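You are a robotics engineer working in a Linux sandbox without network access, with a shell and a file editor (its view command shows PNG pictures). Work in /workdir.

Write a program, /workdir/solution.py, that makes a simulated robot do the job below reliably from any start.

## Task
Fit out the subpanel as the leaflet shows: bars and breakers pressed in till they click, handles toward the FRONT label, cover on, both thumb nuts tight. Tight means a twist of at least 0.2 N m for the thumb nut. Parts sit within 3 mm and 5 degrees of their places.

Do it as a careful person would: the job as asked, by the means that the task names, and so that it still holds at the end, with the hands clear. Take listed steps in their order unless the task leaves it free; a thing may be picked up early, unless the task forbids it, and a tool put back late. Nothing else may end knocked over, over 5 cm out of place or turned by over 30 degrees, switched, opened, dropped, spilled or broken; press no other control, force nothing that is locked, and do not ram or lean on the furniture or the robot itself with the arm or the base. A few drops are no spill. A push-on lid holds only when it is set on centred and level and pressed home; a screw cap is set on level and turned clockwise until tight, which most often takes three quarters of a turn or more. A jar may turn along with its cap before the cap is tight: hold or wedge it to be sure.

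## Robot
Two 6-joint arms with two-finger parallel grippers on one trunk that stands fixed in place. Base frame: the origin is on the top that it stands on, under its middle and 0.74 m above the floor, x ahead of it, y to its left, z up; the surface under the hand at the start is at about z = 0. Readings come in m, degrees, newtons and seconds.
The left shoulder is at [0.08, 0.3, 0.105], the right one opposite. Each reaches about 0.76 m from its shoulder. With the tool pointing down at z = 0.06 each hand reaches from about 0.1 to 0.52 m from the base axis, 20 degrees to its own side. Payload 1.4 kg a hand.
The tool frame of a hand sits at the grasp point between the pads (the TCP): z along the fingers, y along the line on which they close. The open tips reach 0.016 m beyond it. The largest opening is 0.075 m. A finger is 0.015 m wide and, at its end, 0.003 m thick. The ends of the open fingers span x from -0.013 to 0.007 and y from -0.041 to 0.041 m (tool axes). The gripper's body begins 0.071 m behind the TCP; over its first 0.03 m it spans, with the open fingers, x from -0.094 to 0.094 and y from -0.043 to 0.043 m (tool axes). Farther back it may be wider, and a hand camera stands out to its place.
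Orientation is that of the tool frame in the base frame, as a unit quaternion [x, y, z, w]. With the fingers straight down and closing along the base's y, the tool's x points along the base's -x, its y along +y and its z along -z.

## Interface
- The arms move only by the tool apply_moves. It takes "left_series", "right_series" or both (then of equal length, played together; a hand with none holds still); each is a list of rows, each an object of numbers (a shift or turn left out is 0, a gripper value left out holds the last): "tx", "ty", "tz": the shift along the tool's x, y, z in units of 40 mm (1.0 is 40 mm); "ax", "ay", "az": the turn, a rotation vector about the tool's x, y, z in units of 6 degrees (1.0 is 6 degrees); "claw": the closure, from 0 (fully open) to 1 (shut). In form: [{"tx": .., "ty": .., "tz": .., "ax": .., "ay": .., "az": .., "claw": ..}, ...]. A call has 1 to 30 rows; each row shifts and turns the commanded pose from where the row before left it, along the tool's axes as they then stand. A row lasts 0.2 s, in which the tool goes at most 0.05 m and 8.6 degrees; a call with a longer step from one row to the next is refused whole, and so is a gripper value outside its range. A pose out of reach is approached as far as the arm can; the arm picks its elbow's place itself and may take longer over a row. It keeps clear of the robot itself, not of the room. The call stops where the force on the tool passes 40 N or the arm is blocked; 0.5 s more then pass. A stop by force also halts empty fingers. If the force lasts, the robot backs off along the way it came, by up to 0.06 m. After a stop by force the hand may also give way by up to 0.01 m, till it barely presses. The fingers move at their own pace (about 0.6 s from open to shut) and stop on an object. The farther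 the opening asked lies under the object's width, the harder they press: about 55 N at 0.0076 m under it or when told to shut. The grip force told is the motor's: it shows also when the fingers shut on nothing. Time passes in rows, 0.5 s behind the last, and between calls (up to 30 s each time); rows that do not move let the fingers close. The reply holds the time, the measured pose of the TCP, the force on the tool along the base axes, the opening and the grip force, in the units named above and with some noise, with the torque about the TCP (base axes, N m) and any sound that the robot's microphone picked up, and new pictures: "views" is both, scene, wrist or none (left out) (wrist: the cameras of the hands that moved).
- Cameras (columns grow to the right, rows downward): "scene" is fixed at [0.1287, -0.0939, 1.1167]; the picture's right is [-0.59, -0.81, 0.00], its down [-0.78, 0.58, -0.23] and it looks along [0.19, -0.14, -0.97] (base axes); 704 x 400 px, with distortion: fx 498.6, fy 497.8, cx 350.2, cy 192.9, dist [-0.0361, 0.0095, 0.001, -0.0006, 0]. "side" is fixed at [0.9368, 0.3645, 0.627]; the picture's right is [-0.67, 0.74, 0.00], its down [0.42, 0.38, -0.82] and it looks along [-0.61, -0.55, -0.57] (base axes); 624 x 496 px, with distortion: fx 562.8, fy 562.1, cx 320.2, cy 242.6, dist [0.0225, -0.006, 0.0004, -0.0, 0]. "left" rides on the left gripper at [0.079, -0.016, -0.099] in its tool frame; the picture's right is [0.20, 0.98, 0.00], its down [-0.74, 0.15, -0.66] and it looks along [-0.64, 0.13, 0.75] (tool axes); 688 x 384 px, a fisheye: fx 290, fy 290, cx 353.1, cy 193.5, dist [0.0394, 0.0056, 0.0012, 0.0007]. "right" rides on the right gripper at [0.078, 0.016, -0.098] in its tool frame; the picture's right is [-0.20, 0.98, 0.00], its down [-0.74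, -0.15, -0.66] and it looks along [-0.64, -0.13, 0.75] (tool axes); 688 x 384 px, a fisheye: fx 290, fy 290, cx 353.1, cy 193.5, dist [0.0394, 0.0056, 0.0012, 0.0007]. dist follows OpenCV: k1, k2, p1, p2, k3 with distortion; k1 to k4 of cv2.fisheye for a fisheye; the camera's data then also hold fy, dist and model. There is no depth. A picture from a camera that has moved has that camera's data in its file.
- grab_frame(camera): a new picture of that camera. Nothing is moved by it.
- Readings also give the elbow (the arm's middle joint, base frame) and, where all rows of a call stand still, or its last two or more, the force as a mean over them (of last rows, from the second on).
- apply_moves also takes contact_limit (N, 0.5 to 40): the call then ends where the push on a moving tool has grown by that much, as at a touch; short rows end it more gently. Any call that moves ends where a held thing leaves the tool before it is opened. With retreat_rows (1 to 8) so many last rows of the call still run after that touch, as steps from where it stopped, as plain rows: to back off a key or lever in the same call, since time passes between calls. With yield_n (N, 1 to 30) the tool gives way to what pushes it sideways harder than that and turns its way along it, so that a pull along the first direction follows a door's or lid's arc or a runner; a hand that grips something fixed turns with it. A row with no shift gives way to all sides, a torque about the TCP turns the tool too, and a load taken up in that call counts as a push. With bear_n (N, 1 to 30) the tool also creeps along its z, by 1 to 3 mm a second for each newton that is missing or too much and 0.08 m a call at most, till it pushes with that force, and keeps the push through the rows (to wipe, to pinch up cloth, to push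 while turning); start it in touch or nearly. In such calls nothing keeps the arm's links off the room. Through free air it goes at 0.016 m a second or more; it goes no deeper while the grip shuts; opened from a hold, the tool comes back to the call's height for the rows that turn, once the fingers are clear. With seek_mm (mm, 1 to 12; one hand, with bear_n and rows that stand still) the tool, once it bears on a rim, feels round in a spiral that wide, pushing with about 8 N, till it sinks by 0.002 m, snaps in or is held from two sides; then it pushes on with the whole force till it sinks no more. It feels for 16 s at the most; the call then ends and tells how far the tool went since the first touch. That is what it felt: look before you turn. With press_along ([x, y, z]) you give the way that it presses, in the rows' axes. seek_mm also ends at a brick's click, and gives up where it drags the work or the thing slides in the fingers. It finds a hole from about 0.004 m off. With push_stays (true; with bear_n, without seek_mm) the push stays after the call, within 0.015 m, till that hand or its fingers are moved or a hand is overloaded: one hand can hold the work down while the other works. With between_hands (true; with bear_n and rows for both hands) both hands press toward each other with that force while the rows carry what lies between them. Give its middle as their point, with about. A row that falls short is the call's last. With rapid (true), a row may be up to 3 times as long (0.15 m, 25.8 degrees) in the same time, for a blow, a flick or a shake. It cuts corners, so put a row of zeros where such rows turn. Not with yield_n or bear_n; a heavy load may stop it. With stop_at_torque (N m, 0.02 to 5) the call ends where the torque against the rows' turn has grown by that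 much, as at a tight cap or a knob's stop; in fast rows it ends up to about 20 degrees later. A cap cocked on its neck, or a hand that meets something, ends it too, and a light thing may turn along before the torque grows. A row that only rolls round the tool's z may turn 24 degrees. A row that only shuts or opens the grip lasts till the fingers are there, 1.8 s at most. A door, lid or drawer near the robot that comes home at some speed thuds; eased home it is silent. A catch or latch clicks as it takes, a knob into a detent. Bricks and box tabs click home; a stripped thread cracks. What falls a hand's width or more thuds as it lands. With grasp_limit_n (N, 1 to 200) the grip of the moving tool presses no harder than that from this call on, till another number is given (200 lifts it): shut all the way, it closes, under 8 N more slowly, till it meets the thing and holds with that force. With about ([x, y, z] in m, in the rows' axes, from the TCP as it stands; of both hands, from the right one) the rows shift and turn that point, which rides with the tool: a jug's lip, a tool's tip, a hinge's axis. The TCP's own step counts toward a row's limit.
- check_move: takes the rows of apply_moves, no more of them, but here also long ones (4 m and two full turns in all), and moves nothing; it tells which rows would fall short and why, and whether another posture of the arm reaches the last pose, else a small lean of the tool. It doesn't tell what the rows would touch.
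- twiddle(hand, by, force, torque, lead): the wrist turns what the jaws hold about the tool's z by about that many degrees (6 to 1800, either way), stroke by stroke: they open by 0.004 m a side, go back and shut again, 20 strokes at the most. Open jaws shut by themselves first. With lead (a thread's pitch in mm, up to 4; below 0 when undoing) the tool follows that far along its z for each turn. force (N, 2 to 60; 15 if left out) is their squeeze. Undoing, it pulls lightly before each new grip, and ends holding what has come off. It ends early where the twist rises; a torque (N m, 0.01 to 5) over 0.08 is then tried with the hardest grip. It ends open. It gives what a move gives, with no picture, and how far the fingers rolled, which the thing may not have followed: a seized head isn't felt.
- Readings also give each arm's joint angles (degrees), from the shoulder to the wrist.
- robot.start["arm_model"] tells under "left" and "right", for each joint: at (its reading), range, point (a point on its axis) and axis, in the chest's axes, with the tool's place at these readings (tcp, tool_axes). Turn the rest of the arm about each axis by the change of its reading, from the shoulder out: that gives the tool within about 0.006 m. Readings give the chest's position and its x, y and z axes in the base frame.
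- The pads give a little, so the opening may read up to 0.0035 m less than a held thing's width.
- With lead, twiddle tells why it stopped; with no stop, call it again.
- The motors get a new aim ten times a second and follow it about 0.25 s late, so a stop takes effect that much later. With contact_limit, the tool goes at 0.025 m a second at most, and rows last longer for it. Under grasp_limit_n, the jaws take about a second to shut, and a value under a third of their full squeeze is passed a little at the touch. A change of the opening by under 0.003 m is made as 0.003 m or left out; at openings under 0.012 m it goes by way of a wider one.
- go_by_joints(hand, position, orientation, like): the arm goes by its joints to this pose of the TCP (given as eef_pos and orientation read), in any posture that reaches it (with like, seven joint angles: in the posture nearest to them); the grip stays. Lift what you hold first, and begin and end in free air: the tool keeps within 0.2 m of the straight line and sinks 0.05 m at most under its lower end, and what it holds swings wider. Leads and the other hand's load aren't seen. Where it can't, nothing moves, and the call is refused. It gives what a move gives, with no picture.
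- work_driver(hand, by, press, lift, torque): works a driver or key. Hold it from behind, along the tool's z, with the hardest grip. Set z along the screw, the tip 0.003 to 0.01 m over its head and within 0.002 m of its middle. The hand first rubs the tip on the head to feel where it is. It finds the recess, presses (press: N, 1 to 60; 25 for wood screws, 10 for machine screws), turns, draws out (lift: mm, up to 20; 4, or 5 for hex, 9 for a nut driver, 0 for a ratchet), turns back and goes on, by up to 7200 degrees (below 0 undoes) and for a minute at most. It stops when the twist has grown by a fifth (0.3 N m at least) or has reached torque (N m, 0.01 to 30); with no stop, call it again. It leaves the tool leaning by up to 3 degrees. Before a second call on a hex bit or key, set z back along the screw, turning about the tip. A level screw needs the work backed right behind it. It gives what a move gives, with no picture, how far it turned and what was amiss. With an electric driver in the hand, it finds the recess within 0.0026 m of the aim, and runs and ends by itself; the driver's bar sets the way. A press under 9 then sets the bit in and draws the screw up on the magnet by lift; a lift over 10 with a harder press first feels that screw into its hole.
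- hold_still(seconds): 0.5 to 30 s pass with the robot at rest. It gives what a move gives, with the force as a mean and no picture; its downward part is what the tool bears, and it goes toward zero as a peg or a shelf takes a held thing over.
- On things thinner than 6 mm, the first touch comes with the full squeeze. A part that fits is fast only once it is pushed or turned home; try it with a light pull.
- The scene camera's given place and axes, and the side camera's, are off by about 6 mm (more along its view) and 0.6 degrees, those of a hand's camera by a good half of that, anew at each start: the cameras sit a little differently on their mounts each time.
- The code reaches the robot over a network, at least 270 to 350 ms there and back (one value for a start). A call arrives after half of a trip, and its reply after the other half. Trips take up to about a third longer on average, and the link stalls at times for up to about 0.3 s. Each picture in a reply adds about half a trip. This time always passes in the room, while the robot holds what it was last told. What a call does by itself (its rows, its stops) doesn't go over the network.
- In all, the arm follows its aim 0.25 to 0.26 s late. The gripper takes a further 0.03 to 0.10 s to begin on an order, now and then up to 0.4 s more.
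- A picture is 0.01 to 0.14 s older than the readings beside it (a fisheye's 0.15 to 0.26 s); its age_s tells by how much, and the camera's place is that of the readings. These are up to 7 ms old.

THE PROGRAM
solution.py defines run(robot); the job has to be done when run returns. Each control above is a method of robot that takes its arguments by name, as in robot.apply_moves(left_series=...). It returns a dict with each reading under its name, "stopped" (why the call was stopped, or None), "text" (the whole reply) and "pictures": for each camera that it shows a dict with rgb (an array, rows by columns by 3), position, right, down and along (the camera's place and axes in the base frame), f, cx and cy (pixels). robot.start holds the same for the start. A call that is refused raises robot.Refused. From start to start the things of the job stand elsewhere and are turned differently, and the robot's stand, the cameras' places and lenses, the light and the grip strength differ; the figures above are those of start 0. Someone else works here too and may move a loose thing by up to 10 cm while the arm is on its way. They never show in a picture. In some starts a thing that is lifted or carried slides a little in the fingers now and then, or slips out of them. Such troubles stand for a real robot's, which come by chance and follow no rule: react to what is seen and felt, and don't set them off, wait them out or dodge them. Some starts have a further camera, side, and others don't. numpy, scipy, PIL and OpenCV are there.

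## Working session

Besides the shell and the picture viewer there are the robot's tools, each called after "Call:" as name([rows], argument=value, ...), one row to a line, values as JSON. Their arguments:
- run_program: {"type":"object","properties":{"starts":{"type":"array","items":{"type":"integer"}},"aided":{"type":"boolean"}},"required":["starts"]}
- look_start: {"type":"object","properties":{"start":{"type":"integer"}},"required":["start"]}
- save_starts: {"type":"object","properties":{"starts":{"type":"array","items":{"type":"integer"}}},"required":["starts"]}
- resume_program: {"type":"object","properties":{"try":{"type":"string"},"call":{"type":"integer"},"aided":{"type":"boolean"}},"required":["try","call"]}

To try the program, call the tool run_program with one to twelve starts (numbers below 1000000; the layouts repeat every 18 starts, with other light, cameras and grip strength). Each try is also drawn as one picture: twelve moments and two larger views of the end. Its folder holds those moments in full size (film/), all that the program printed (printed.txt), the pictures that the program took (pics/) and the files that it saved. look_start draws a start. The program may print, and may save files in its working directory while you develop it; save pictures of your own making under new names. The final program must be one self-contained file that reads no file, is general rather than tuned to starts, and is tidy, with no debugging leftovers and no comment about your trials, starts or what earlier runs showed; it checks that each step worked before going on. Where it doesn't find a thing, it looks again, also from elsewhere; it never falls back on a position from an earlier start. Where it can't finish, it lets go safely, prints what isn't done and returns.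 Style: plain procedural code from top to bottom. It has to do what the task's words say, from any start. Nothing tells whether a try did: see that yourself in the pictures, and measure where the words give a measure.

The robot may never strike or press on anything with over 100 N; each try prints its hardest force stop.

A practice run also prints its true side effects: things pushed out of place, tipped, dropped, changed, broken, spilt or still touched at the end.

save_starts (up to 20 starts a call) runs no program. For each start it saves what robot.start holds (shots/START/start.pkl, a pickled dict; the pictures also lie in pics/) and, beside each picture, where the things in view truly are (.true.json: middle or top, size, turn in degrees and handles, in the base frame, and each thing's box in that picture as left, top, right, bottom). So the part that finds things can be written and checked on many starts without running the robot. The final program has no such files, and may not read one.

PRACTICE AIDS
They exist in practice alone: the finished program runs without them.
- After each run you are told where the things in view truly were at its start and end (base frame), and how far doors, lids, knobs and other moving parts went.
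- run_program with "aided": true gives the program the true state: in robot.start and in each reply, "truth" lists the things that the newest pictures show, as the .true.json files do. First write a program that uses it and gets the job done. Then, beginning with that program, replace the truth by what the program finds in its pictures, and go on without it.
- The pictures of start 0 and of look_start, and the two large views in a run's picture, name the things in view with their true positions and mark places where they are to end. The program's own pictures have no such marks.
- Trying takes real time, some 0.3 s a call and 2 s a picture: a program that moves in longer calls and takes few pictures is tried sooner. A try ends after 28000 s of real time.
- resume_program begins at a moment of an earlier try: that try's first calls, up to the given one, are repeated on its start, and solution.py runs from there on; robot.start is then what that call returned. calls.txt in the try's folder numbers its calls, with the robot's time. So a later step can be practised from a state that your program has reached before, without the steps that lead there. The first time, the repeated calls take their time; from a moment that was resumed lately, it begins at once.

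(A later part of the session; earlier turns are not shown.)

```bash
cd /workdir && cat src/30_belief.py src/40_vision.py
```

```text
# ---------------------------------------------------------------- what is believed
# A frame has a pose in its parent (None: the base) and six entries in the filter for that pose's
# error. An arm's tool frame also has the joints' errors: for each joint an offset, and gains on
# its gravity torque, on the sign of that torque and on the side of its backlash.

JOINT_ERROR_MEAN = np.array([[0, 0, 0, 0, 0, 0], [0, .07, 0, .33, .3, 0], [0, 0, 0, .07, .22, .1],
                             [-.1, -.02, -.02, -.03, -.05, -.01]])
JOINT_ERROR_SIGMA = np.array([[1, .8, .8, 2.5, 2.5, 3], [0, .04, .06, .12, .4, .1], [0, .05, .05, .1, .15, .25],
                              [.04, .02, .02, .03, .03, .03]])
TOOL_WANDER = spread(1.0, 1.0, 0.8, 0.2, 0.2, 0.25)

belief = {"covariance": np.zeros((0, 0)), "frames": []}
arms = {}
cameras = {}
things = []
seats = []


def grow_filter(covariance):
    """Make room in the filter for new errors and return their indices."""
    old, new = len(belief["covariance"]), len(covariance)
    belief["covariance"] = np.pad(belief["covariance"], (0, new))
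    belief["covariance"][old:, old:] = covariance
    return np.arange(old, old + new)


def new_frame(parent, pose, covariance, **more):
    frame = {"parent": parent, "pose": pose, "at": grow_filter(covariance), **more}
    belief["frames"].append(frame)
    return frame


def reset_frame(frame, parent, pose, covariance):
    """Put a frame somewhere else and forget what was known about it."""
    frame.update(parent=parent, pose=pose)
    belief["covariance"][frame["at"]] = belief["covariance"][:, frame["at"]] = 0
    loosen(frame, covariance)


def loosen(frame, covariance):
    belief["covariance"][np.ix_(frame["at"], frame["at"])] += covariance


def on_table(pose, millimetres, degrees):
    """Covariance, in its own frame, of a thing that may slide and turn on the table."""
    to_own = adjoint(inv(pose) @ shift(*pose[:3, 3]))
    return to_own @ spread(millimetres, millimetres, 0.15, 0.1, 0.1, degrees) @ to_own.T


def about_tcp(pose, *sigmas):
    """Covariance, in its own frame, of a held thing that may shift along and turn about the tool's axes."""
    to_own = adjoint(inv(pose))
    return to_own @ spread(*sigmas) @ to_own.T


def joint_features(arm, joints):
    torque = gravity_torques(links(arm["hand"], joints))
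    return np.array([np.ones(6), torque, np.tanh(torque / 0.15), arm["lash"]])


def locate(frame):
    """Pose of a frame in the base, and its base-frame twist for each error in the filter."""
    if frame is None:
        return np.eye(4), np.zeros((6, len(belief["covariance"])))
    pose, slope = locate(frame["parent"])
    if "joints" in frame:
        features = frame["features"]
        chain = links(frame["hand"], frame["joints"] + (frame["errors"] * features).sum(0))
        twists = np.radians(adjoint(pose) @ joint_twists(chain))
        slope[:, frame["errors_at"]] = (twists[:, None] * features).reshape(6, -1)
        pose = pose @ chain[-1]
    pose = pose @ frame["pose"]
    slope[:, frame["at"]] = adjoint(pose)
    return pose, slope


def where(frame):
    return locate(frame)[0]


def correct(errors):
    for frame in belief["frames"]:
        frame["pose"] = frame["pose"] @ from_twist(errors[frame["at"]])
        if "joints" in frame:
            frame["errors"] = frame["errors"] + errors[frame["errors_at"]].reshape(4, 6)


def relative(frame, camera):
    """Pose of a frame in a camera, and its twist in its own axes for each error in the filter."""
    (pose, slope), (eye, eye_slope) = locate(frame), locate(camera)
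    return inv(eye) @ pose, adjoint(inv(pose)) @ (slope - eye_slope)


def learn(frame, camera, fit):
    """Take a fitted pose of a frame in a camera into the filter."""
    slope = relative(frame, camera)[1]
    gain = belief["covariance"] @ slope.T @ inv(fit["prior"])
    covariance = belief["covariance"] - gain @ (fit["prior"] - fit["posterior"]) @ gain.T
    belief["covariance"] = (covariance + covariance.T) / 2
    for _ in range(2):
        correct(gain @ to_twist(inv(relative(frame, camera)[0]) @ fit["pose"]))


def read_tool(reply, hand):
    pose = shift(*reply[hand + "_eef_pos"])
    pose[:3, :3] = Rotation.from_quat(reply[hand + "_orientation"]).as_matrix()
    return pose


def read_joints(reply, hand):
    """Joint angles from the readings, with their rounding evened out against the tool's pose."""
    told, side = reply[hand + "_joint angles"], SIDE[hand]
    joints = np.array([-side * told[0], told[1], told[3], told[4], side * (told[5] - 90), -side * told[6]])
    tool, read = forward(hand, joints), read_tool(reply, hand)
    miss = np.r_[read[:3, 3] - tool[:3, 3], to_twist(read @ inv(tool))[3:], np.zeros(6)]
    weight = np.repeat([1 / 6e-5, 1 / 9e-4, 1 / 7e-4, 1 / 7e-4], 3)
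    slope = np.r_[jacobian(hand, joints), np.eye(6)]
    return joints + np.degrees(np.linalg.lstsq(slope * weight[:, None], miss * weight, rcond=None)[0])


def picture_pose(picture):
    pose = shift(*picture["position"])
    u, _, v = np.linalg.svd(np.array([picture["right"], picture["down"], picture["along"]]).T)
    pose[:3, :3] = u @ v
    return pose


def set_up(start):
    """Begin the filter with both arms and all cameras as they are read at the start."""
    belief.update(covariance=np.zeros((0, 0)), frames=[])
    things.clear()
    cameras.clear()
    for hand in SIDE:
        foot = shift(*shoulder(hand)[:2])
        about_foot = adjoint(foot)
        base = new_frame(None, foot @ spin(Y, -0.8) @ inv(foot),
                         about_foot @ spread(8, 4, 2, 0.3, 0.7, 0.2) @ about_foot.T)
        arm = arms[hand] = new_frame(base, np.eye(4), TOOL_WANDER, hand=hand, joints=read_joints(start, hand),
                                     errors=JOINT_ERROR_MEAN.copy(), lash=np.zeros(6), sag=np.zeros(6),
                                     aim=read_tool(start, hand), adrift=True, holds=None, grasp=None, latched=False,
                                     width=None)
        arm["errors_at"] = grow_filter(np.diag(JOINT_ERROR_SIGMA.ravel() ** 2))
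    for name, picture in start["pictures"].items():
        if name in arms:
            mount = inv(read_tool(start, name)) @ picture_pose(picture)
            cameras[name] = new_frame(arms[name], mount, spread(2.5, 2.5, 5, 0.35, 0.35, 0.35))
        else:
            cameras[name] = new_frame(None, picture_pose(picture), spread(5, 5, 10, 0.5, 0.5, 0.5))
    take_readings(start)


def take_readings(reply):
    """Follow the arms to their new readings; what was known of a tool's wander fades as it moves."""
    for hand, arm in arms.items():
        joints = read_joints(reply, hand)
        distance, angle = apart(forward(hand, arm["joints"]), forward(hand, joints))
        kept = np.exp(-distance / 0.15 - angle / 45)
        belief["covariance"][arm["at"]] *= kept
        belief["covariance"][:, arm["at"]] *= kept
        loosen(arm, (1 - kept ** 2) * TOOL_WANDER)
        arm["pose"] = from_twist(kept * to_twist(arm["pose"]))
        arm["lash"] = np.clip(arm["lash"] + (joints - arm["joints"]) / 0.1, -1, 1)
        arm.update(joints=joints, features=joint_features(arm, joints), told=reply[hand + "_joint angles"])
        width = reply[hand + "_width"]
        if arm["width"] is None or abs(width - arm["width"]) > 2e-4:
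            arm.update(width=width, shape=gripper_shape(width))


def joints_for(arm, pose):
    """The joint readings at which the tool truly has this pose (or these poses, near each other)."""
    joints = inverse(arm["hand"], inv(arm["parent"]["pose"]) @ pose @ inv(arm["pose"]))
    flat = joints.reshape(-1, 6)
    reached = flat[np.isfinite(flat).all(1)]
    features = joint_features(arm, reached[len(reached) // 2]) if len(reached) else arm["features"]
    return joints - (arm["errors"] * features).sum(0)


def tool_at(arm, joints):
    """The true poses of the tool at these joint readings."""
    offset = (arm["errors"] * arm["features"]).sum(0)
    return arm["parent"]["pose"] @ forward(arm["hand"], joints + offset) @ arm["pose"]


# ---------------------------------------------------------------- seeing

MODEL_ERROR = spread(0.2, 0.2, 0.2, 0.1, 0.1, 0.1)
FISHEYE_RADIUS = 335
GOOD_FIT, SURE_FIT = 0.42, 0.52


def project(picture, points):
    """Pixels of points given in the camera's frame."""
    x, y, z = np.moveaxis(np.asarray(points), -1, 0)
    k = picture["dist"]
    if picture["model"] == "fisheye":
        radius = np.hypot(x, y) + 1e-12
        angle = np.arctan2(radius, z)
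        t = angle * angle
        scale = angle * (1 + t * (k[0] + t * (k[1] + t * (k[2] + t * k[3])))) / radius
        u, v = x * scale, y * scale
    else:
        a, b = np.clip(x / np.maximum(z, 1e-3), -2, 2), np.clip(y / np.maximum(z, 1e-3), -2, 2)
        r = a * a + b * b
        scale = 1 + r * (k[0] + r * (k[1] + r * k[4]))
        u = a * scale + 2 * k[2] * a * b + k[3] * (r + 2 * a * a)
        v = b * scale + k[2] * (r + 2 * b * b) + 2 * k[3] * a * b
    return np.stack([picture["f"] * u + picture["cx"], picture["fy"] * v + picture["cy"]], -1)


def sight_lines(picture, pixels):
    """Unit rays, in the camera's frame, through pixels."""
    centre, focal = np.array([picture["cx"], picture["cy"]]), np.array([picture["f"], picture["fy"]])
    flat = (pixels - centre) / focal
    for _ in range(4):
        if picture["model"] == "fisheye":
            angle = norm(flat, axis=-1, keepdims=True)
            rays = np.concatenate([flat * np.sinc(angle / np.pi), np.cos(angle)], -1)
        else:
            rays = np.concatenate([flat, np.ones_like(flat[..., :1])], -1)
        flat = flat + 0.93 * (pixels - project(picture, rays)) / focal
    return rays / norm(rays, axis=-1, keepdims=True)


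def in_picture(picture, pixels, margin=4):
    height, width = picture["rgb"].shape[:2]
    u, v = np.moveaxis(pixels, -1, 0)
    inside = (u > margin) & (u < width - 1 - margin) & (v > margin) & (v < height - 1 - margin)
    if picture["model"] == "fisheye":
        inside &= np.hypot(u - picture["cx"], v - picture["cy"]) < FISHEYE_RADIUS - margin
    return inside


def scenery(camera, without=()):
    """The grippers and the known things, each with its pose in the camera; and the table's pose there."""
    from_base = inv(where(camera))
    frames = [f for f in [*arms.values(), *things] if not f.get("lost") and not any(f is w for w in without)]
    return {"table": from_base, "bodies": [(frame, from_base @ where(frame)) for frame in frames]}


def cast(scene, rays):
    """For each ray: the distance to what it meets, which body and solid that is, its colour and its normal."""
    up = scene["table"][:3, Z]
    depth = (up @ scene["table"][:3, 3]) / np.minimum(rays @ up, -1e-3) + 2e-4
    body, part = np.full(len(rays), -1), np.full(len(rays), -1)
    colour, normal = np.tile(np.array(TABLE, float), (len(rays), 1)), np.tile(up, (len(rays), 1))
    for number, (frame, pose) in enumerate(scene["bodies"]):
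        shape, eye = frame["shape"], inv(pose)[:3, 3]
        local = rays @ pose[:3, :3]
        near = np.flatnonzero(passes_near(local, (shape["middle"] - eye)[None], shape["radius"])[:, 0])
        hits = passes_near(local[near], shape["middles"] - eye, shape["radii"])
        for k in np.flatnonzero(hits.any(0)):
            planes, i = shape["solids"][k]["planes"], near[hits[:, k]]
            rate = local[i] @ planes[:, :3].T + 1e-12
            reach = -(planes[:, :3] @ eye + planes[:, 3]) / rate
            entries = np.where(rate < 0, reach, -np.inf)
            entry = entries.max(1)
            met = (entry < np.where(rate > 0, reach, np.inf).min(1)) & (entry > 0) & (entry < depth[i])
            i = i[met]
            depth[i], body[i], part[i], colour[i] = entry[met], number, k, shape["solids"][k]["colour"]
            normal[i] = planes[entries[met].argmax(1), :3] @ pose[:3, :3].T
    return depth, body, part, colour, normal


def passes_near(rays, centres, radii):
    """Which rays meet which spheres."""
    outside = (centres ** 2).sum(1) - radii ** 2
    return rays @ centres.T > np.where(outside > 0, np.sqrt(np.abs(outside)), -9.0)


def outline(picture, scene, frame, pose, gap=3.0):
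    """Points on the frame's edges that should show in the picture, with the change of colour across each.

    Where that change is slight or one side is a mirror, its sign can't be foretold. Brass keeps only its hue,
    and silver only that it is bluer than the table where it faces up.
    """
    shape = frame["shape"]
    scene = {"table": scene["table"], "bodies": [(frame, pose)] + [b for b in scene["bodies"] if b[0] is not frame]}
    ends = project(picture, transform(pose, shape["edges"]))
    lengths = norm(ends[:, 1] - ends[:, 0], axis=1)
    counts = np.clip(np.round(lengths / gap), lengths > 0.7, 150).astype(int)
    edge = np.repeat(np.arange(len(counts)), counts)
    along = (np.arange(len(edge)) - np.repeat(np.cumsum(counts) - counts, counts) + 0.5) / counts[edge]
    run = shape["edges"][edge, 1] - shape["edges"][edge, 0]
    points = shape["edges"][edge, 0] + run * along[:, None]
    seen = transform(pose, points)
    pixels = project(picture, seen)
    inside = in_picture(picture, pixels) & (seen[:, Z] > 0.01)
    points, run, seen, pixels, edge = (a[inside] for a in (points, run, seen, pixels, edge))
    across = (project(picture, transform(pose, points + run * 1e-3)) - pixels)[:, ::-1] * (1, -1)
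    across /= norm(across, axis=1, keepdims=True) + 1e-12
    step = 1.2 if picture["model"] == "fisheye" else 0.6
    rays = sight_lines(picture, np.concatenate([pixels - step * across, pixels + step * across, pixels]))
    depth, body, part, colour, normal = (a.reshape(3, len(points), *a.shape[1:]) for a in cast(scene, rays))
    distance = norm(seen, axis=1)
    own = (body[:2] == 0) & (part[:2] == shape["owner"][edge])
    grippers = [k for k, (other, _) in enumerate(scene["bodies"]) if k and "joints" in other]
    shown = (depth[2] > distance - 0.0012) & own.any(0) & (own | (depth[:2] > distance - 0.012)).all(0)
    shown &= ~np.isin(body, grippers).any(0)
    mirror, upward = (colour[:2] == SILVER).all(-1), normal @ scene["table"][:3, Z]
    rim = mirror.any(0) & ((body[0] != body[1]) | (part[0] != part[1]))
    bluer = np.diff(1.0 * (mirror & (upward[:2] > 0.7)), axis=0)[0] * ((body[:2] < 0) | mirror).all(0)
    bluer *= shape["radii"][shape["owner"][edge]] > 0.01
    repainted = (np.abs(colour[0] - colour[1]).max(1) > 10) | (body[0] != body[1]) | rim
    shown &= repainted | ((normal[0] * normal[1]).sum(1) < 0.7)
    if "joints" in frame:
        shown &= (body[:2] != 0).any(0) & (points[:, Z] > -0.03)
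    lit = colour * (0.72 + 0.28 * upward)[..., None]
    contrast = lit[1] - lit[0]
    contrast -= 0.75 * contrast.mean(1, keepdims=True) * (colour[:2] == BRASS).all(-1).any(0)[:, None]
    strength = norm(contrast, axis=1)
    trust = np.clip(strength / 80, np.maximum(0.3 + 0.2 * rim, 0.7 * np.abs(bluer)), 1)
    edges = {"points": points, "pixels": pixels, "across": across, "trust": trust, "bluer": bluer,
             "hue": contrast / (strength[:, None] + 1e-6), "signed": strength > 60 + 70 * mirror.any(0)}
    return {key: values[shown] for key, values in edges.items()}


def pixel_slopes(picture, pose, points):
    """How each point's pixel moves with each entry of a twist in the thing's own frame."""
    here = project(picture, transform(pose, points))
    return np.stack([(project(picture, transform(pose @ from_twist(step * 1e-5), points)) - here) / 1e-5
                     for step in np.eye(6)], -1)


def blueness(colours):
    """How blue colours are, in light or in shade."""
    return colours @ np.float32((-0.5, -0.5, 1)) / (colours.mean(-1) + 25)


def colour_slopes(picture, blur):
    """The picture's gradients at one blur: of its colours, relative to the local brightness, and of its blueness."""
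    if ("slopes", blur) not in picture:
        soft = cv2.GaussianBlur(picture["rgb"].astype(np.float32), (0, 0), blur)
        light, blue = soft.mean(2, keepdims=True) + 25, 6 * blueness(soft)
        both = [np.dstack([cv2.Sobel(soft, -1, *way) / light, cv2.Sobel(blue, -1, *way)]) for way in ((1, 0), (0, 1))]
        picture["slopes", blur] = np.dstack(both).reshape(-1, 8) * (blur * 0.31)
    return picture["slopes", blur]


def edge_scores(picture, edges, pixels, blur):
    """How well the picture's gradients agree with each edge point, for many sets of pixels to lay them on."""
    height, width = picture["rgb"].shape[:2]
    by_blue, across = edges["bluer"] != 0, edges["across"]
    hue = np.c_[np.where(edges["signed"][:, None], edges["hue"], 0.58) * ~by_blue[:, None], edges["bluer"]]
    wanted = np.concatenate([hue * across[:, :1], hue * across[:, 1:]], 1).astype(np.float32)
    u, v = np.moveaxis(np.clip(np.rint(pixels), 0, (width - 1, height - 1)).astype(np.int32), -1, 0)
    found = np.einsum("knc,nc->kn", colour_slopes(picture, blur)[v * width + u], wanted)
    return np.where(edges["signed"] | by_blue, np.clip(found, -0.1, 0.45), np.minimum(np.abs(found), 0.25))


def search(picture, edges, slopes, tries):
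    """Annealed random search for the unit-normal parameters that lay the edges best on the picture's."""
    random = np.random.default_rng(0)
    chosen = random.permutation(np.flatnonzero(edges["trust"] >= min(0.55, np.quantile(edges["trust"], 0.7))))[:200]
    edges = {key: values[chosen] for key, values in edges.items()}
    across, slopes = edges["across"], slopes[chosen]
    moves = np.einsum("nc,ncp->np", across, slopes)
    guesses = np.r_[np.zeros((1, 6)), random.normal(size=(tries, 6))]
    finest = np.clip(np.sqrt((moves ** 2).sum(1).mean()) / 2, 1.3, 3.0)
    for stage, blur in enumerate(np.minimum([3, 3, 2, 2, 1.3, 1.3], np.ceil(finest) if finest > 1.3 else 1.3)):
        pixels = edges["pixels"] + (guesses @ slopes.reshape(-1, 6).T).reshape(len(guesses), -1, 2)
        score = edge_scores(picture, edges, pixels, blur).mean(1) - 0.002 * (guesses ** 2).sum(1)
        best = guesses[np.argsort(-score)[:30 - 5 * stage]]
        scatter = np.linalg.cholesky(inv(3 * np.eye(6) + moves.T @ moves / len(moves) * 3.7 / blur ** 2))
        copies = np.repeat(best, 400 // len(best), 0)
        guesses = np.r_[best, copies + random.normal(size=copies.shape) @ scatter.T]
    return best[0]


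def match_edges(picture, edges, reach):
    """For each edge point: how far across it the picture's edge lies, and how clear that edge is (0 to 1)."""
    if "soft" not in picture:
        picture["soft"] = cv2.GaussianBlur(picture["rgb"].astype(np.float32), (0, 0), 0.6)
    steps = np.arange(-reach - 0.5, reach + 0.51, 0.5)
    across = edges["across"][:, None]
    line = edges["pixels"][:, None] + across * steps[:, None]
    profile = sum(cv2.remap(picture["soft"], (line + aside * across[..., ::-1] * (1, -1)).astype(np.float32), None,
                            cv2.INTER_LINEAR, borderMode=cv2.BORDER_REPLICATE) for aside in (-1, 0, 1)) / 3
    change = profile[:, 2:] - profile[:, :-2]
    response = np.where(edges["signed"][:, None], np.einsum("nsc,nc->ns", change, edges["hue"]), norm(change, axis=2))
    response /= profile[:, 1:-1].mean(2) + 25
    before, middle, after = response[:, :-2], response[:, 1:-1], response[:, 2:]
    peaks = (middle >= after) & (middle > before)
    best = np.where(peaks, middle * np.exp(-(steps[2:-2] / reach) ** 2), -1).argmax(1)[:, None]
    a, b, c, peak = (np.take_along_axis(v, best, 1)[:, 0] for v in (before, middle, after, peaks))
    offset = steps[2:-2][best[:, 0]] + 0.5 * np.clip(0.5 * (a - c) / np.minimum(a - 2 * b + c, -1e-6), -0.5, 0.5)
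    return offset, np.clip((b - 0.03) / 0.12, 0, 1) * peak


def fit_pose(picture, scene, frame, guess, prior):
    """The pose in the camera at which the frame's edges agree best with the picture and with the prior.

    Its "support" is the share of the edges that the picture confirms. None if too little of it is in view.
    """
    gap = np.clip(frame["shape"]["radius"] * picture["f"] / norm(transform(guess, frame["shape"]["middle"])) / 35, 1.5, 5)
    pose, edges = guess, outline(picture, scene, frame, guess, gap)
    if len(edges["points"]) < 20:
        return None
    scatter = np.linalg.cholesky(prior) * 1.3
    slopes = pixel_slopes(picture, pose, edges["points"]) @ scatter
    doubt = np.sqrt((slopes ** 2).sum((1, 2)).mean())
    if doubt > 1.5:
        pose = pose @ from_twist(scatter @ search(picture, edges, slopes, int(np.clip(15 * doubt ** 2, 300, 3000))))
    firmness = inv(prior)
    for reach in (3.0, 2.0, 1.5):
        if doubt > 1.5 and reach > 1.5:
            edges = outline(picture, scene, frame, pose, gap)
            if len(edges["points"]) < 20:
                return None
        edges["pixels"] = project(picture, transform(pose, edges["points"]))
        offset, clarity = match_edges(picture, edges, reach)
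        trust = edges["trust"]
        moves = np.einsum("nc,ncp->np", edges["across"], pixel_slopes(picture, pose, edges["points"]))
        strayed, step = to_twist(inv(guess) @ pose), np.zeros(6)
        for _ in range(4):
            miss = offset - moves @ step
            weight = trust * clarity / (1 + (3 * miss / reach) ** 2)
            information = moves.T * weight * min(1, 40 / max(weight.sum(), 1)) / 0.4 ** 2
            step = np.linalg.solve(information @ moves + firmness, information @ offset - firmness @ strayed)
        pose = pose @ from_twist(step)
    agreed = np.minimum(2 * clarity, 1) * (np.abs(offset - moves @ step) < 0.8)
    if edges["bluer"].any():
        tinted = np.clip(edge_scores(picture, edges, edges["pixels"][None], 1.3)[0] / 0.15, 0, 1)
        agreed = np.where(edges["bluer"], (agreed + tinted) / 2, agreed)
    strayed = to_twist(inv(guess) @ pose)
    return {"pose": pose, "prior": prior, "posterior": inv(information @ moves + firmness),
            "support": agreed @ trust ** 2 / (trust ** 2).sum(), "count": (trust ** 2).sum() * gap,
            "surprise": np.sqrt(strayed @ firmness @ strayed), "edges": edges, "agreed": agreed}


def measure(picture, camera, frame, slack=0.0):
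    """Fit a frame where the filter expects it, give or take some slack."""
    guess, slope = relative(frame, camera)
    prior = slope @ belief["covariance"] @ slope.T + MODEL_ERROR + slack
    return fit_pose(picture, scenery(camera), frame, guess, prior)


def sight(picture, camera, frame, slack=None):
    """Measure a frame and, if the fit is good, learn from it. Returns the fit, or None if it isn't in view.

    With slack, a frame that fits clearly better a little off its place is taken to have slid there.
    """
    fit = measure(picture, camera, frame)
    if fit and slack is not None and (fit["support"] < 0.85 or fit["surprise"] > 4):
        slid = measure(picture, camera, frame, slack)
        if slid and slid["support"] > max(fit["support"] + 0.06 * (fit["surprise"] < 4), SURE_FIT):
            loosen(frame, slack)
            fit = slid
    if fit:
        fit["good"] = fit["support"] > GOOD_FIT and fit["surprise"] < 6
        if fit["good"]:
            learn(frame, camera, fit)
    return fit
```

```bash
cd /workdir && cat src/55_motion.py src/60_grasps.py src/75_planning.py
```

```text
# ---------------------------------------------------------------- moving

UNLOADED = np.zeros(6)
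DOWNWARD = np.array([0, 0, -1.0, 0, 0, 0])


class Setback(Exception):
    """A step did not go as planned."""


def claw_for(width):
    return float(np.clip(1 - width / 0.075, 0, 1))


def lose(thing):
    """Give up a thing's place, and keep above wherever it may be till the table has been surveyed again."""
    around = pillar(where(thing)[:2, 3], 0.13 + thing["shape"]["radius"], 0.08)
    room.update(fixed=np.maximum(room["fixed"], draw_blocks([around])), surveyed=False)
    for other in things:
        other["lost"] |= other is thing or other["parent"] is thing
    for arm in arms.values():
        if arm["holds"] is thing:
            arm["holds"] = None
            reset_frame(thing, None, where(thing), MODEL_ERROR)


def follow(arm, reply):
    """Take in a reply. Where the robot has dropped the pose that it was told, aim on from where it stands."""
    take_readings(reply)
    if reply["stopped"]:
        arm.update(aim=read_tool(reply, arm["hand"]), adrift=True)
    elif "out of reach" in reply["text"]:
        arm.update(aim=forward(arm["hand"], arm["joints"] + arm["sag"]), adrift=True)
    for sound in re.findall("snap|click|pop", " ".join(re.findall("heard:.*", reply["text"]))):
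        arm["latched"] = sound != "pop"
    if arm["holds"] and arm["width"] < 0.5 * arm["grasp"]["width"]:
        lose(arm["holds"])
        raise Setback("a part has slipped out of the fingers")


def send(robot, arm, aims, claw=None, still=0, **options):
    """Command the tool through these poses, one row each. Returns the last reply."""
    rows = []
    for aim in [*aims, *[aims[-1] if len(aims) else arm["aim"]] * still]:
        twist = to_twist(inv(arm["aim"]) @ aim)
        rows.append(dict(zip(("tx", "ty", "tz", "ax", "ay", "az"),
                             map(float, np.r_[twist[:3] / 0.04, np.degrees(twist[3:]) / 6]))))
        arm["aim"] = aim
    if claw is not None:
        rows[0]["claw"] = claw
    while rows:
        now, rows = rows[:30], rows[30:]
        reply = robot.apply_moves(**{arm["hand"] + "_series": now}, **options)
        follow(arm, reply)
        if reply["stopped"] or "out of reach" in reply["text"]:
            break
    return reply


def paced(arm, commands, step):
    """Poses for joint commands, spaced evenly by at most a step a row and eased at both ends."""
    start = inverse(arm["hand"], arm["aim"])
    path = np.r_[[start if np.isfinite(start).all() else arm["joints"]], commands]
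    path = np.concatenate([path[:1]] + [np.linspace(a, b, int(np.abs(b - a).max() / 3) + 2)[1:]
                                        for a, b in zip(path, path[1:])])
    poses = forward(arm["hand"], path)
    moves = np.array([apart(a, b) for a, b in zip(poses, poses[1:])])
    length = np.r_[0, np.cumsum(np.maximum(moves[:, 0] / step, moves[:, 1] / min(7.5, 400 * step)) + 1e-9)]
    strides = np.r_[0.5, np.ones(int(length[-1])), 0.5, 0.2]
    marks = np.cumsum(strides) / strides.sum() * length[-1]
    return forward(arm["hand"], np.array([np.interp(marks, length, column) for column in path.T]).T)


def move(robot, arm, way, step=0.035, load=None, **options):
    """Take the joints through these readings, making up for their sag and friction.

    With load (force and torque about the TCP in base axes, one or one for each reading) the tool bears on what
    it touches. Without, it is in free air, and how far it falls short is remembered as sag.
    """
    way = np.atleast_2d(way)
    if not np.isfinite(way).all():
        raise Setback("a pose is out of reach")
    heading = np.clip(np.diff(np.r_[[arm["joints"]], way], axis=0) / 0.04, -1, 1)
    commands = way + arm["sag"] + STICTION * heading
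    if load is not None:
        commands = commands + load @ jacobian(arm["hand"], way[-1]) / STIFFNESS
    commands = np.clip(commands, JOINT_LOW + (0, 0, 15, 0, 0, 0) + 0.3, JOINT_HIGH - 0.3)
    reply = send(robot, arm, paced(arm, commands, step), **options)
    if load is None and not reply["stopped"]:
        miss = commands[-1] - STICTION * heading[-1] - arm["sag"] - arm["joints"]
        arm["sag"] = np.clip(arm["sag"] + miss * np.abs(heading[-1]) * (np.abs(miss).max() < 5), -5, 5)
        arm["adrift"] |= np.abs(miss).max() > 2.5
    return reply


def glide(robot, arm, goal, step=0.012, **options):
    """Move the tool straight to a pose."""
    way = joints_for(arm, between(where(arm), goal))
    if room_in_joints(way[-1]) < -2:
        raise Setback("a pose is out of reach")
    return move(robot, arm, way[np.isfinite(way).all(1)], step, **options)


def lift(robot, arm, rise, **options):
    """Raise the tool straight up, leaning it only as far as the joints demand."""
    here = where(arm)
    way = [raised(arm, here, height) for height in np.linspace(0, rise, int(rise / 0.012) + 2)[1:]]
    return move(robot, arm, [joints for joints in way if joints is not None] or arm["joints"], 0.015, **options)


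def realign(robot, arm):
    """Tell an arm in free air its aim outright, since a stop leaves that aim known only roughly."""
    aim = arm["aim"]
    try:
        reply = robot.go_by_joints(hand=arm["hand"], position=aim[:3, 3].tolist(), like=list(arm["told"]),
                                   orientation=Rotation.from_matrix(aim[:3, :3]).as_quat().tolist())
    except robot.Refused:
        return
    arm["adrift"] = False
    follow(arm, reply)
    arm["sag"] = np.clip(np.nan_to_num(inverse(arm["hand"], aim) - arm["joints"]), -2, 2)


def travel(robot, arm, goal, rise=0.0, **options):
    """Take the tool to a pose, or to so much above it, by a way that is clear of everything."""
    if arm["adrift"]:
        realign(robot, arm)
    way = find_way(arm, goal, rise)
    if way is None:
        raise Setback("no clear way was found")
    reply = move(robot, arm, way, **options)
    if reply["stopped"]:
        raise Setback("the arm was stopped on its way: " + str(reply["stopped"]))
    if apart(where(arm), tool_at(arm, way[-1]))[0] > 0.04:
        raise Setback("the arm did not get to where it was sent")
    return reply


def slack_of(thing):
    """How far a thing may have slid, in the fingers or on what it rests on, since it was last seen."""
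    if is_held(thing):
        return about_tcp(thing["pose"], 3, 0.3, 3, 1, 6, 1)
    turn = 0.01 if is_round(thing["kind"], where(thing)) else 0.25 / thing["shape"]["radius"]
    return on_table(where(thing), 4, turn) + spread(1, 1, 1.5, turn / 4, turn / 4, 0.01)


def is_central(thing, camera):
    """Whether a thing lies well within a hand camera's view."""
    x, y, z = transform(relative(thing, camera)[0], thing["shape"]["middle"])
    return abs(x) < 1.3 * z + thing["shape"]["radius"] / 3 and abs(y) < 0.6 * z + thing["shape"]["radius"] / 3


def look(robot, arm, wanted=()):
    """Take a picture with the hand's camera and learn from all that it shows. Returns it and the wanted fits."""
    picture = send(robot, arm, [], still=1, views="wrist")["pictures"][arm["hand"]]
    camera = cameras[arm["hand"]]
    if not arm["holds"] and arm["width"] > 0.01:
        sight(picture, camera, arm)
    fits = [sight(picture, camera, thing, slack_of(thing)) for thing in wanted]
    fits = [fit if not fit or fit["good"] else sight(picture, camera, thing, 12 * slack_of(thing))
            for thing, fit in zip(wanted, fits)]
    others = [t for t in things if not t["lost"] and not any(t is w for w in wanted) and is_central(t, camera)]
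    for thing in sorted(others, key=lambda t: norm(relative(t, camera)[0][:3, 3]) / t["shape"]["radius"])[:4 - len(wanted)]:
        sight(picture, camera, thing)
    return picture, fits


# ---------------------------------------------------------------- grasps and seats

FINGERTIP = 0.0156
BARS = ("brass", "silver")


def depth_inside(shape, points):
    """How deep the deepest of the points lies in a shape; negative if all are outside."""
    return max(-(points @ s["planes"][:, :3].T + s["planes"][:, 3]).max(1).min() for s in shape["solids"])


def grasps_about(kind, pinch, width, tilts, depths, final=-1):
    """Grasps that close along the y axis of a frame in the part, tilted about it, each as deep as it may go.

    Those tilted by no more than final will do to set the part into its seat.
    """
    grasps, opening = [], min(width + 0.017, 0.075)
    fingers = hand_points("right", opening)
    for tilt, flip in itertools.product(tilts, (0, 180)):
        for depth in depths if abs(tilt) < 20 or kind in PAINT else depths[-1:]:
            pose = pinch @ spin(Y, tilt) @ spin(Z, flip) @ DOWN @ shift(z=depth / 1000 - FINGERTIP)
            if depth_inside(SHAPES[kind], transform(pose, fingers)) < -0.0019:
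                grasps.append({"pose": pose, "width": width, "opening": opening, "final": abs(tilt) <= final,
                               "steep": abs(tilt) > 15})
                break
    return grasps


def grasps_for(kind):
    steep = [s * t for s in (-1, 1) for t in (10, 20, 30, 36, 42, 48, 55)]
    if kind in PAINT:
        width = 2 * SHAPES[kind]["points"][:, X].max()
        nose = grasps_about(kind, shift(z=0.0505), 0.044, [0, *steep, -70, 70, -90, 90], (8, 7, 6, 5, 4), 0)
        for grasp in nose[:2]:  # higher and off the middle, so that the fingers' flare clears the next breaker
            grasp["pose"] = grasp["pose"] @ shift(0.0035, 0, -0.0015)
        flanks = grasps_about(kind, shift(z=0.03) @ spin(Z, 90), width, range(-180, 180, 45), (6,))
        for s, (y, height) in itertools.product((-1, 1), ((0.014, 0.056), (0.0315, 0.04), (-0.0315, 0.04))):
            pinch = shift(s * (width / 2 - 0.0118), y, height / 2) @ spin(X, 90) @ spin(Y, s * 90)
            flanks += grasps_about(kind, pinch, height, (0, -25, 25), (5,))
        return nose + flanks
    if kind == "nut":
        return [grasp for turn in range(0, 180, 30) for grasp in grasps_about(
            kind, shift(z=0.01) @ spin(Z, turn), 0.025, (0, -12, 12, -24, 24, -45, 45, -135, 135, 180), (5, 3), 0)]
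    if kind == "cover":
        return [grasp for y in (-0.0585, 0.0585)
                for grasp in grasps_about(kind, shift(0, y, 0.011), 0.012, (0,), (5,), 0)]
    return (grasps_about(kind, shift(z=0.009), 0.01, [0, *steep, -140, 140, 180], (4, 2), 30)
            + grasps_about(kind, shift(0.0055, 0, 0.0082) @ spin(X, 90), 0.0165,
                           [side + t for side in (0, 180) for t in (0, *steep)], (3, 0)))


def list_seats():
    """Where each part belongs in the enclosure, in the order of the leaflet's steps."""
    places = [("brass", 0, shift(-0.03, -0.062, 0.0302)), ("silver", 0, shift(0.03, 0.062, 0.0302))]
    slots = 0
    for colour in BREAKER_ROW:
        wide = 2 if colour == "green" else 1
        places.append((colour, 1, shift((slots + wide / 2 - 6) * SLOT_PITCH / 1000, 0, 0.01)))
        slots += wide
    places += [("cover", 2, shift(z=0.052)), ("nut", 3, shift(-0.15, -0.064, 0.055)), ("nut", 3, shift(0.15, 0.064, 0.055))]
    return [{"kind": kind, "step": step, "pose": pose, "part": None, "done": False, "failures": []}
            for kind, step, pose in places]


GRASPS = {kind: [{**grasp, "number": number} for number, grasp in enumerate(grasps_for(kind))]
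          for kind in SHAPES if kind != "enclosure"}


# ---------------------------------------------------------------- planning
# A part goes to its seat at once where one grasp suits both ends. Else it is first set down, turned,
# tipped up or nearer, as often as it takes.

BAR_CORNER = np.array([0.04, 0.0049, 0.0])
BAR_PITCH, BAR_ROLL = 7, 20
SKEWS = np.array([0.0, -6, 6, -12, 12, -18, 18])
PINCH = shift(z=0.011)  # where the fingertips bear, in the tool frame
STOP_COST = 1.2


def is_due(part):
    """Whether a part belongs to the leaflet's first unfinished step."""
    step = min(seat["step"] for seat in seats if not seat["done"])
    return any(seat["kind"] == part["kind"] and seat["step"] == step for seat in seats)


def tipped(goal, pitch, roll, inset=(0, 0, 0), yaw=0.0):
    """A bar's pose in the enclosure, tipped up about its leading corner, which lies so far inside and above its place."""
    signs = goal["corner"]
    corner = BAR_CORNER * signs
    return (goal["seat"]["pose"] @ shift(*corner + np.multiply(inset, (0, 0, 1) - signs))
            @ spin(Z, yaw * signs[X] * signs[Y]) @ spin(Y, pitch * signs[X]) @ spin(X, -roll * signs[Y])
            @ shift(*-corner) @ goal["turn"])


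def way_in(goal):
    """Poses in the enclosure through which a part has to pass."""
    pose, kind = goal["pose"], goal["seat"]["kind"]
    if kind in BARS:
        return [pose, *(tipped(goal, BAR_PITCH, BAR_ROLL, (0.003, 0.003, rise)) for rise in (0, 0.02))]
    if kind == "nut":
        return [shift(z=0.025) @ pose, pose @ spin(Z, -120)]
    return [pose, shift(z=0.06 if kind in PAINT else 0.03) @ pose]


def seat_goals(part):
    """The open seats for a part, each with every turn in which it may sit there.

    A bar may go in with either end first; the signs of its leading corner say which. That corner faces the breakers.
    """
    turns = {"nut": range(0, 360, 30), "brass": (0, 180), "silver": (0, 180)}.get(part["kind"], (0,))
    if part["kind"] == "cover":
        turns = (180 * ((inv(where(enclosure())) @ where(part))[X, X] < 0),)
    return [{"seat": seat, "turn": spin(Z, turn), "pose": seat["pose"] @ spin(Z, turn),
             "corner": np.array([end, -np.sign(seat["pose"][Y, 3]), 0.0])}
            for seat in seats if seat["kind"] == part["kind"] and not seat["part"]
            for turn in turns for end in ((1, -1) if part["kind"] in BARS else (1,))]


def resting_places(part):
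    """Poses in which a part could be set down: on free spots among places where things have been seen to stand."""
    ground = np.array(room["ground"] + [shoulder(hand)[:2] for hand in SIDE])
    table = widen(draw_blocks([np.c_[ground, np.ones(len(ground))]]), 0.03) > 0
    clearance = cv2.distanceTransform((table & (height_map(part) == 0)).astype(np.uint8), cv2.DIST_L2, 5) * CELL
    spots = places_around((0.33, 0), (0.2, 0.7), 0.01)
    reach = np.min([norm(spots - shoulder(hand)[:2], axis=1) for hand in SIDE], 0)
    merits = np.minimum(clearance[cells(spots)], 0.09) - norm(spots - where(part)[:2, 3], axis=1) / 20
    merits[(clearance[cells(spots)] < part["shape"]["radius"] + 0.008) | (reach < 0.15) | (reach > 0.45)] = -1
    for other in loose_parts():
        merits[(norm(spots - where(other)[:2, 3], axis=1) < 0.13) & is_due(other) & (not is_due(part))] = -1
    for spot in room["shunned"]:
        merits[norm(spots - spot, axis=1) < 0.04] = -1
    chosen = []
    while len(chosen) < 30 and merits.max() > -1:
        chosen.append(spots[merits.argmax()])
        merits[norm(spots - chosen[-1], axis=1) < 0.045] = -1
    return np.array([shift(*spot) @ spin(Z, yaw) @ stance for spot in chosen for yaw in range(0, 360, 20)
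                     for stance in STANCES[part["kind"]]]).reshape(-1, 4, 4)


def obstacles(part):
    """Height maps with ever wider margins, each with the cost of cutting into it."""
    heights = height_map(part)
    maps = [(widen(heights, margin), price) for margin, price in ((0.003, np.inf), (0.007, 0.8), (0.014, 0.3))]
    return maps + [(widen(heights * (heights > 0.2), 0.04), 2.0)]


def tool_costs(arm, poses, points, maps, elbow_room=0.015):
    """What it costs to have the hand at these poses: more where it is cramped, infinite where it can't be."""
    costs = np.where(np.abs(poses[:, Z, Y]) < 0.35, np.arccos(np.clip(-poses[:, Z, Z], -1, 1)) / 2, np.inf)
    costs[poses[:, Z, 3] + (poses[:, Z, :3] @ points.T).min(1) < 0.001] = np.inf
    fine = np.flatnonzero(np.isfinite(costs))
    if len(fine):
        joints = joints_for(arm, poses[fine])
        spare = room_in_joints(joints)
        costs[fine] += np.where(spare > 1.5, 0.008 * np.maximum(12 - spare, 0) ** 2, np.inf)
        fine, joints = fine[spare > 1.5], joints[spare > 1.5]
        spare = self_clearance(arm, joints, points) - elbow_room
        costs[fine] += np.where(spare > 0, 70 * np.maximum(0.02 - spare, 0), np.inf)
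        for heights, price in maps:
            gaps = np.minimum(headroom(heights, poses[fine], points), arm_headroom(arm, joints, heights))
            costs[fine[gaps < 0.001]] += price
    return costs


def table_costs(arm, grasp, poses, maps):
    """What it costs to take up or set down a part at each of these poses with a grasp."""
    return tool_costs(arm, poses @ grasp["pose"], hand_points(arm["hand"], grasp["opening"]), maps)


def seat_costs(arm, grasp, goals, maps):
    """What it costs to put a part into each of these seats with a grasp."""
    if not grasp["final"] or not goals:
        return np.full(len(goals), np.inf)
    poses = where(enclosure()) @ np.array([way_in(goal) for goal in goals])
    points = hand_points(arm["hand"], grasp["width"])
    costs = tool_costs(arm, poses.reshape(-1, 4, 4) @ grasp["pose"], points[points[:, Z] < -0.03], maps, -0.005)
    reach = norm(poses[:, 0, :2, 3] - shoulder(arm["hand"])[:2], axis=1)
    tried = [penalty(goal["seat"], arm, grasp) for goal in goals]
    return costs.reshape(len(goals), -1).max(1) + 2 * np.abs(reach - 0.25) + tried + 1.5 * grasp["steep"]


def penalty(subject, arm, grasp):
    """What speaks against an arm and a grasp, where they have failed with this part or seat before."""
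    return sum(0.3 * (hand == arm["hand"]) * (1 + 2 * (number == grasp["number"])) for hand, number in subject["failures"])


def skewed(grasp):
    """The grasp, and the same with the fingers leaning sideways, which reaches farther."""
    return grasp["pose"] @ PINCH @ spin(X, SKEWS) @ shift(z=-np.abs(SKEWS) * 1e-4) @ inv(PINCH)


def is_thin(grasp):
    """Whether shutting the fingers rolls a part into line with them."""
    return grasp["width"] < 0.02


def prospects(part, maps, at_once):
    """What is left to do with a part: from each way of holding it, with or without a stop, and from each resting place."""
    goals = seat_goals(part)
    ways = [(arm, grasp) for arm in arms.values() for grasp in GRASPS[part["kind"]] if grasp["final"] or not at_once]
    places = np.zeros((0, 4, 4)) if at_once else resting_places(part)
    resting = np.array([table_costs(arm, grasp, places, maps) for arm, grasp in ways])
    onward = seating = np.array([seat_costs(arm, grasp, goals, maps).min(initial=np.inf) for arm, grasp in ways])
    for _ in range(4):
        from_places = STOP_COST + (resting + onward[:, None]).min(0)
        stopping = (resting + from_places).min(1, initial=np.inf)
        onward = np.minimum(seating, stopping)
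    return {"ways": ways, "seating": seating, "stopping": stopping, "places": places, "from places": from_places}


def plan_for(part, at_once):
    """The cheapest way to begin with a part: its arm, its grasp, and how the fingers lean."""
    maps = obstacles(part)
    ahead = prospects(part, maps, at_once)
    totals = []
    for (arm, grasp), seating, stopping in zip(ahead["ways"], ahead["seating"], ahead["stopping"]):
        straight = (is_thin(grasp) | (np.abs(SKEWS) < 10)) & is_due(part)
        totals.append(table_costs(arm, {**grasp, "pose": skewed(grasp)}, where(part), maps) + np.abs(SKEWS) / 12
                      + penalty(part, arm, grasp) + 0.3 * is_parked(arm) + np.where(straight, min(seating, stopping), stopping))
    way, skew = np.unravel_index(np.argmin(totals), np.shape(totals))
    arm, grasp = ahead["ways"][way]
    return {"cost": np.min(totals), "part": part, "arm": arm, "grasp": grasp, "approach": skewed(grasp)[skew]}


def choose_plan(parts):
    """The plan to follow next for one of these parts; None if no hand can get at any of them."""
    for at_once, limit in ((True, STOP_COST + 0.3), (False, np.inf)):
        best = min((plan_for(part, at_once) for part in parts), key=lambda plan: plan["cost"], default=None)
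        if best and best["cost"] < limit:
            return best
    return None


def grasp_in_use(arm):
    """The grasp as the part truly lies in the fingers; it is final only if it is close to one that is."""
    pose = inv(arm["holds"]["pose"])
    misses = [np.hypot(*np.divide(apart(pose, grasp["pose"]), (0.008, 14))) for grasp in GRASPS[arm["holds"]["kind"]]]
    nearest = GRASPS[arm["holds"]["kind"]][np.argmin(misses)]
    return {**nearest, "pose": pose, "final": nearest["final"] and min(misses) < 1}


def choose_goal(arm):
    """Where to take the held part: a seat with its turn, or else a pose on the table."""
    part, grasp = arm["holds"], grasp_in_use(arm)
    goals, maps = seat_goals(part) if is_due(part) else [], obstacles(part)
    costs = seat_costs(arm, grasp, goals, maps)
    if costs.min(initial=np.inf) > STOP_COST:
        ahead = prospects(part, maps, at_once=False)
        stops = table_costs(arm, grasp, ahead["places"], maps) + np.minimum(ahead["from places"], 50)
        goals += [{"seat": None, "pose": place} for place in ahead["places"]]
        costs = np.r_[costs, stops]
    return goals[costs.argmin()] if np.isfinite(costs.min(initial=np.inf)) else {"seat": None, "pose": part["taken from"]}
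```

```bash
cd /workdir && cat src/50_room.py | head -120; cat dev/rp.py; cat dev/ed.py
```

```text
# ---------------------------------------------------------------- room to move in

CELL = 0.002
MAP_CORNER = np.array([-0.3, -0.9])
MAP_SIZE = (560, 860)
room = {"fixed": np.zeros(MAP_SIZE, np.float32), "calibrated": False, "surveyed": False,
        "ground": [],  # places where things have been seen to stand
        "shunned": [],  # places where setting a part down has failed
        "in vain": [],  # places where a look found nothing
        "refuted": []}  # kinds and places of finds that a closer look did not bear out


def cells(points):
    """Map indices under points."""
    index = np.rint(np.nan_to_num((points[..., :2] - MAP_CORNER) / CELL)).astype(int)
    return np.clip(index[..., 0], 0, MAP_SIZE[0] - 1), np.clip(index[..., 1], 0, MAP_SIZE[1] - 1)


def draw_blocks(blocks):
    """Height map of convex blocks, each given by its corners."""
    heights = np.zeros(MAP_SIZE, np.float32)
    for corners in sorted(blocks, key=lambda c: c[:, Z].max()):
        footprint = cv2.convexHull(np.rint((corners[:, :2] - MAP_CORNER)[:, ::-1] / CELL * 16).astype(np.int32))
        cv2.fillConvexPoly(heights, footprint, float(corners[:, Z].max()), shift=4)
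    return heights


def pillar(place, radius, height):
    """The corners of a round block."""
    return np.c_[circle(radius, 12) + place, np.full(12, height)]


def widen(heights, radius):
    size = 2 * round(radius / CELL) + 1
    return cv2.dilate(heights, cv2.getStructuringElement(cv2.MORPH_ELLIPSE, (size, size)))


def map_things(without=None):
    """The heights of the known things."""
    blocks = []
    for thing in things:
        if thing is not without and not thing["lost"] and not is_held(thing):
            pose = where(thing)
            blocks += [transform(pose, s["points"]) for s in thing["shape"]["solids"]]
    return draw_blocks(blocks)


def height_map(without=None):
    """The heights of all that stands on the table."""
    return np.maximum(room["fixed"], map_things(without))


def is_held(thing):
    return any(arm["holds"] is thing for arm in arms.values())


def hand_points(hand, width):
    """Points, in the tool frame, on the fingers, the gripper's body, its motor and its camera."""
    depths = [section[0] for section in FINGER_SECTIONS]
    points = []
    for z in (15.9, 10, 3, -4, -11, -18, -25, -32, -39, -45):
        x0, x1, y0, y1 = (np.interp(-z, np.negative(depths), [section[i][j] for section in FINGER_SECTIONS])
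                          for i in (1, 2) for j in (0, 1))
        outline = [(x, y1) for x in np.linspace(x0, x1, int((x1 - x0) / 18) + 2)] + [(x0, y0)] * (z < -20)
        points += [(x, s * (500 * width + y), z) for x, y in outline for s in (-1, 1)]
    points += [(x, s * (500 * width + y), -51)
               for x in (-96, -87, -78, -69, -45, -20, 7) for y in (3, 13, 24) for s in (-1, 1)]
    points += itertools.product((-94, -41, 12), np.linspace(-45, 45, 7), (-71,))
    points += itertools.product((-94, -60), (-45, 0, 45), (-101,))
    points += [(a - 44, b, z) for a, b in circle(38, 8) for z in (-130, -165, -200)]
    points += itertools.product((66, 98), -16 * SIDE[hand] + np.array([-15, 15]), (-88, -122))
    points += [(x, -10 * SIDE[hand], -104) for x in (15, 40)]
    return np.array(points) / 1000


def part_points(shape):
    """Points spread along a shape's longer edges."""
    points = []
    for a, b in shape["edges"]:
        if norm(b - a) > 0.008:
            points += list(np.linspace(a, b, int(norm(b - a) / 0.02) + 2))
    return np.array(points)[np.unique(np.round(np.array(points) / 0.008), axis=0, return_index=True)[1]]


def load_points(arm, width):
    """Points, in the tool frame, on a hand and on what it holds."""
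    part = arm["holds"]
    held = transform(part["pose"], part_points(part["shape"])) if part else np.zeros((0, 3))
    return np.r_[hand_points(arm["hand"], width), held]


def headroom(heights, poses, points):
    """For each pose, the least height of the points over what is under them."""
    placed = transform(poses, points)
    return (placed[..., Z] - heights[cells(placed)]).min(-1)


def arm_headroom(arm, joints, heights):
    """The same for the forearm and the wrist."""
    chain = links(arm["hand"], joints)
    elbow, wrist, hand = (chain[k][..., :3, 3] for k in (2, 3, 4))
    placed = np.stack([hand, wrist, (2 * wrist + elbow) / 3, (wrist + 2 * elbow) / 3], -2)
    outside = norm(placed[..., :2] - shoulder(arm["hand"])[:2], axis=-1) > 0.12
    return np.where(outside, placed[..., Z] - 0.045 - heights[cells(placed)], 1.0).min(-1)


def self_clearance(arm, joints, points):
    """How much farther the hand's points are from the upper arm and the shoulder than the robot demands."""
    chain = links(arm["hand"], joints)
    x, y, z = np.moveaxis(transform(inv(chain[1]) @ chain[-1], points), -1, 0)
    along = np.clip(z, 0, UPPER_ARM)
    return (np.sqrt(x * x + y * y + (z - along) ** 2) - 0.058 + 0.2 * np.minimum(along, 0.1)).min(-1)


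def raised(arm, pose, rise):
    """Joint readings with the tool so much higher, leaning outward only as far as it must; None if it can't be."""
    outward = pose[:2, 3] - shoulder(arm["hand"])[:2]
    heading = spin(Z, np.degrees(np.arctan2(outward[1], outward[0])))
    leans = heading @ spin(Y, -np.arange(0.0, min(60, 1 + 400 * rise), 1.5)) @ inv(heading)
    joints = joints_for(arm, shift(*pose[:3, 3] + (0, 0, rise)) @ leans @ shift(*-pose[:3, 3]) @ pose)
exec(open('/workdir/dev/lg.py').read().split("if __name__")[0])
import gzip
def restore(f):
    b,a,c,t,r,s,sh=pickle.load(gzip.open(f,'rb'));seats[:]=s;SHAPES['enclosure']=sh;belief.update(b);arms.update(a);cameras.update(c);things[:]=t;room.update(r);room['fixed']=room['fixed'].astype(np.float32)
class Run:
    def __init__(s,spec,upto=1e9): s.d=rundir(*spec.split(':'));s.L=readlog(s.d,upto);s.M=picmap(s.d,s.L);s.C={e[1]:e for e in s.L if e[0]=='call'}
    def goto(s,cp): restore(f'{s.d}/cp_{cp}.pkl');s.n=cp
    def upto(s,n):
        for k in range(s.n+1,n+1):
            if 'left_eef_pos' in s.C[k][4]: take_readings(s.C[k][4])
        s.n=n
        return next((load(f) for f in s.M.get(n,{}).values()),None)
def near(kind,xy=(0,0)): return min((t for t in things if t['kind']==kind),key=lambda t:norm(where(t)[:2,3]-xy))
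def sig(f): return (np.sqrt(np.diag(f))*np.r_[[1000]*3,[57.3]*3]).round(2)
def sub(p,a,b):
    import glob
    p=glob.glob('/workdir/src/'+p+'*')[0] if '/' not in p else p;s=open(p).read();assert s.count(a)>=1,(p,a);open(p,'w').write(s.replace(a,b))
def between(p,a,b,new):
    import glob
    p=glob.glob('/workdir/src/'+p+'*')[0];s=open(p).read();i=s.index(a);j=s.index(b,i) if b else len(s);open(p,'w').write(s[:i]+new+s[j:])
```

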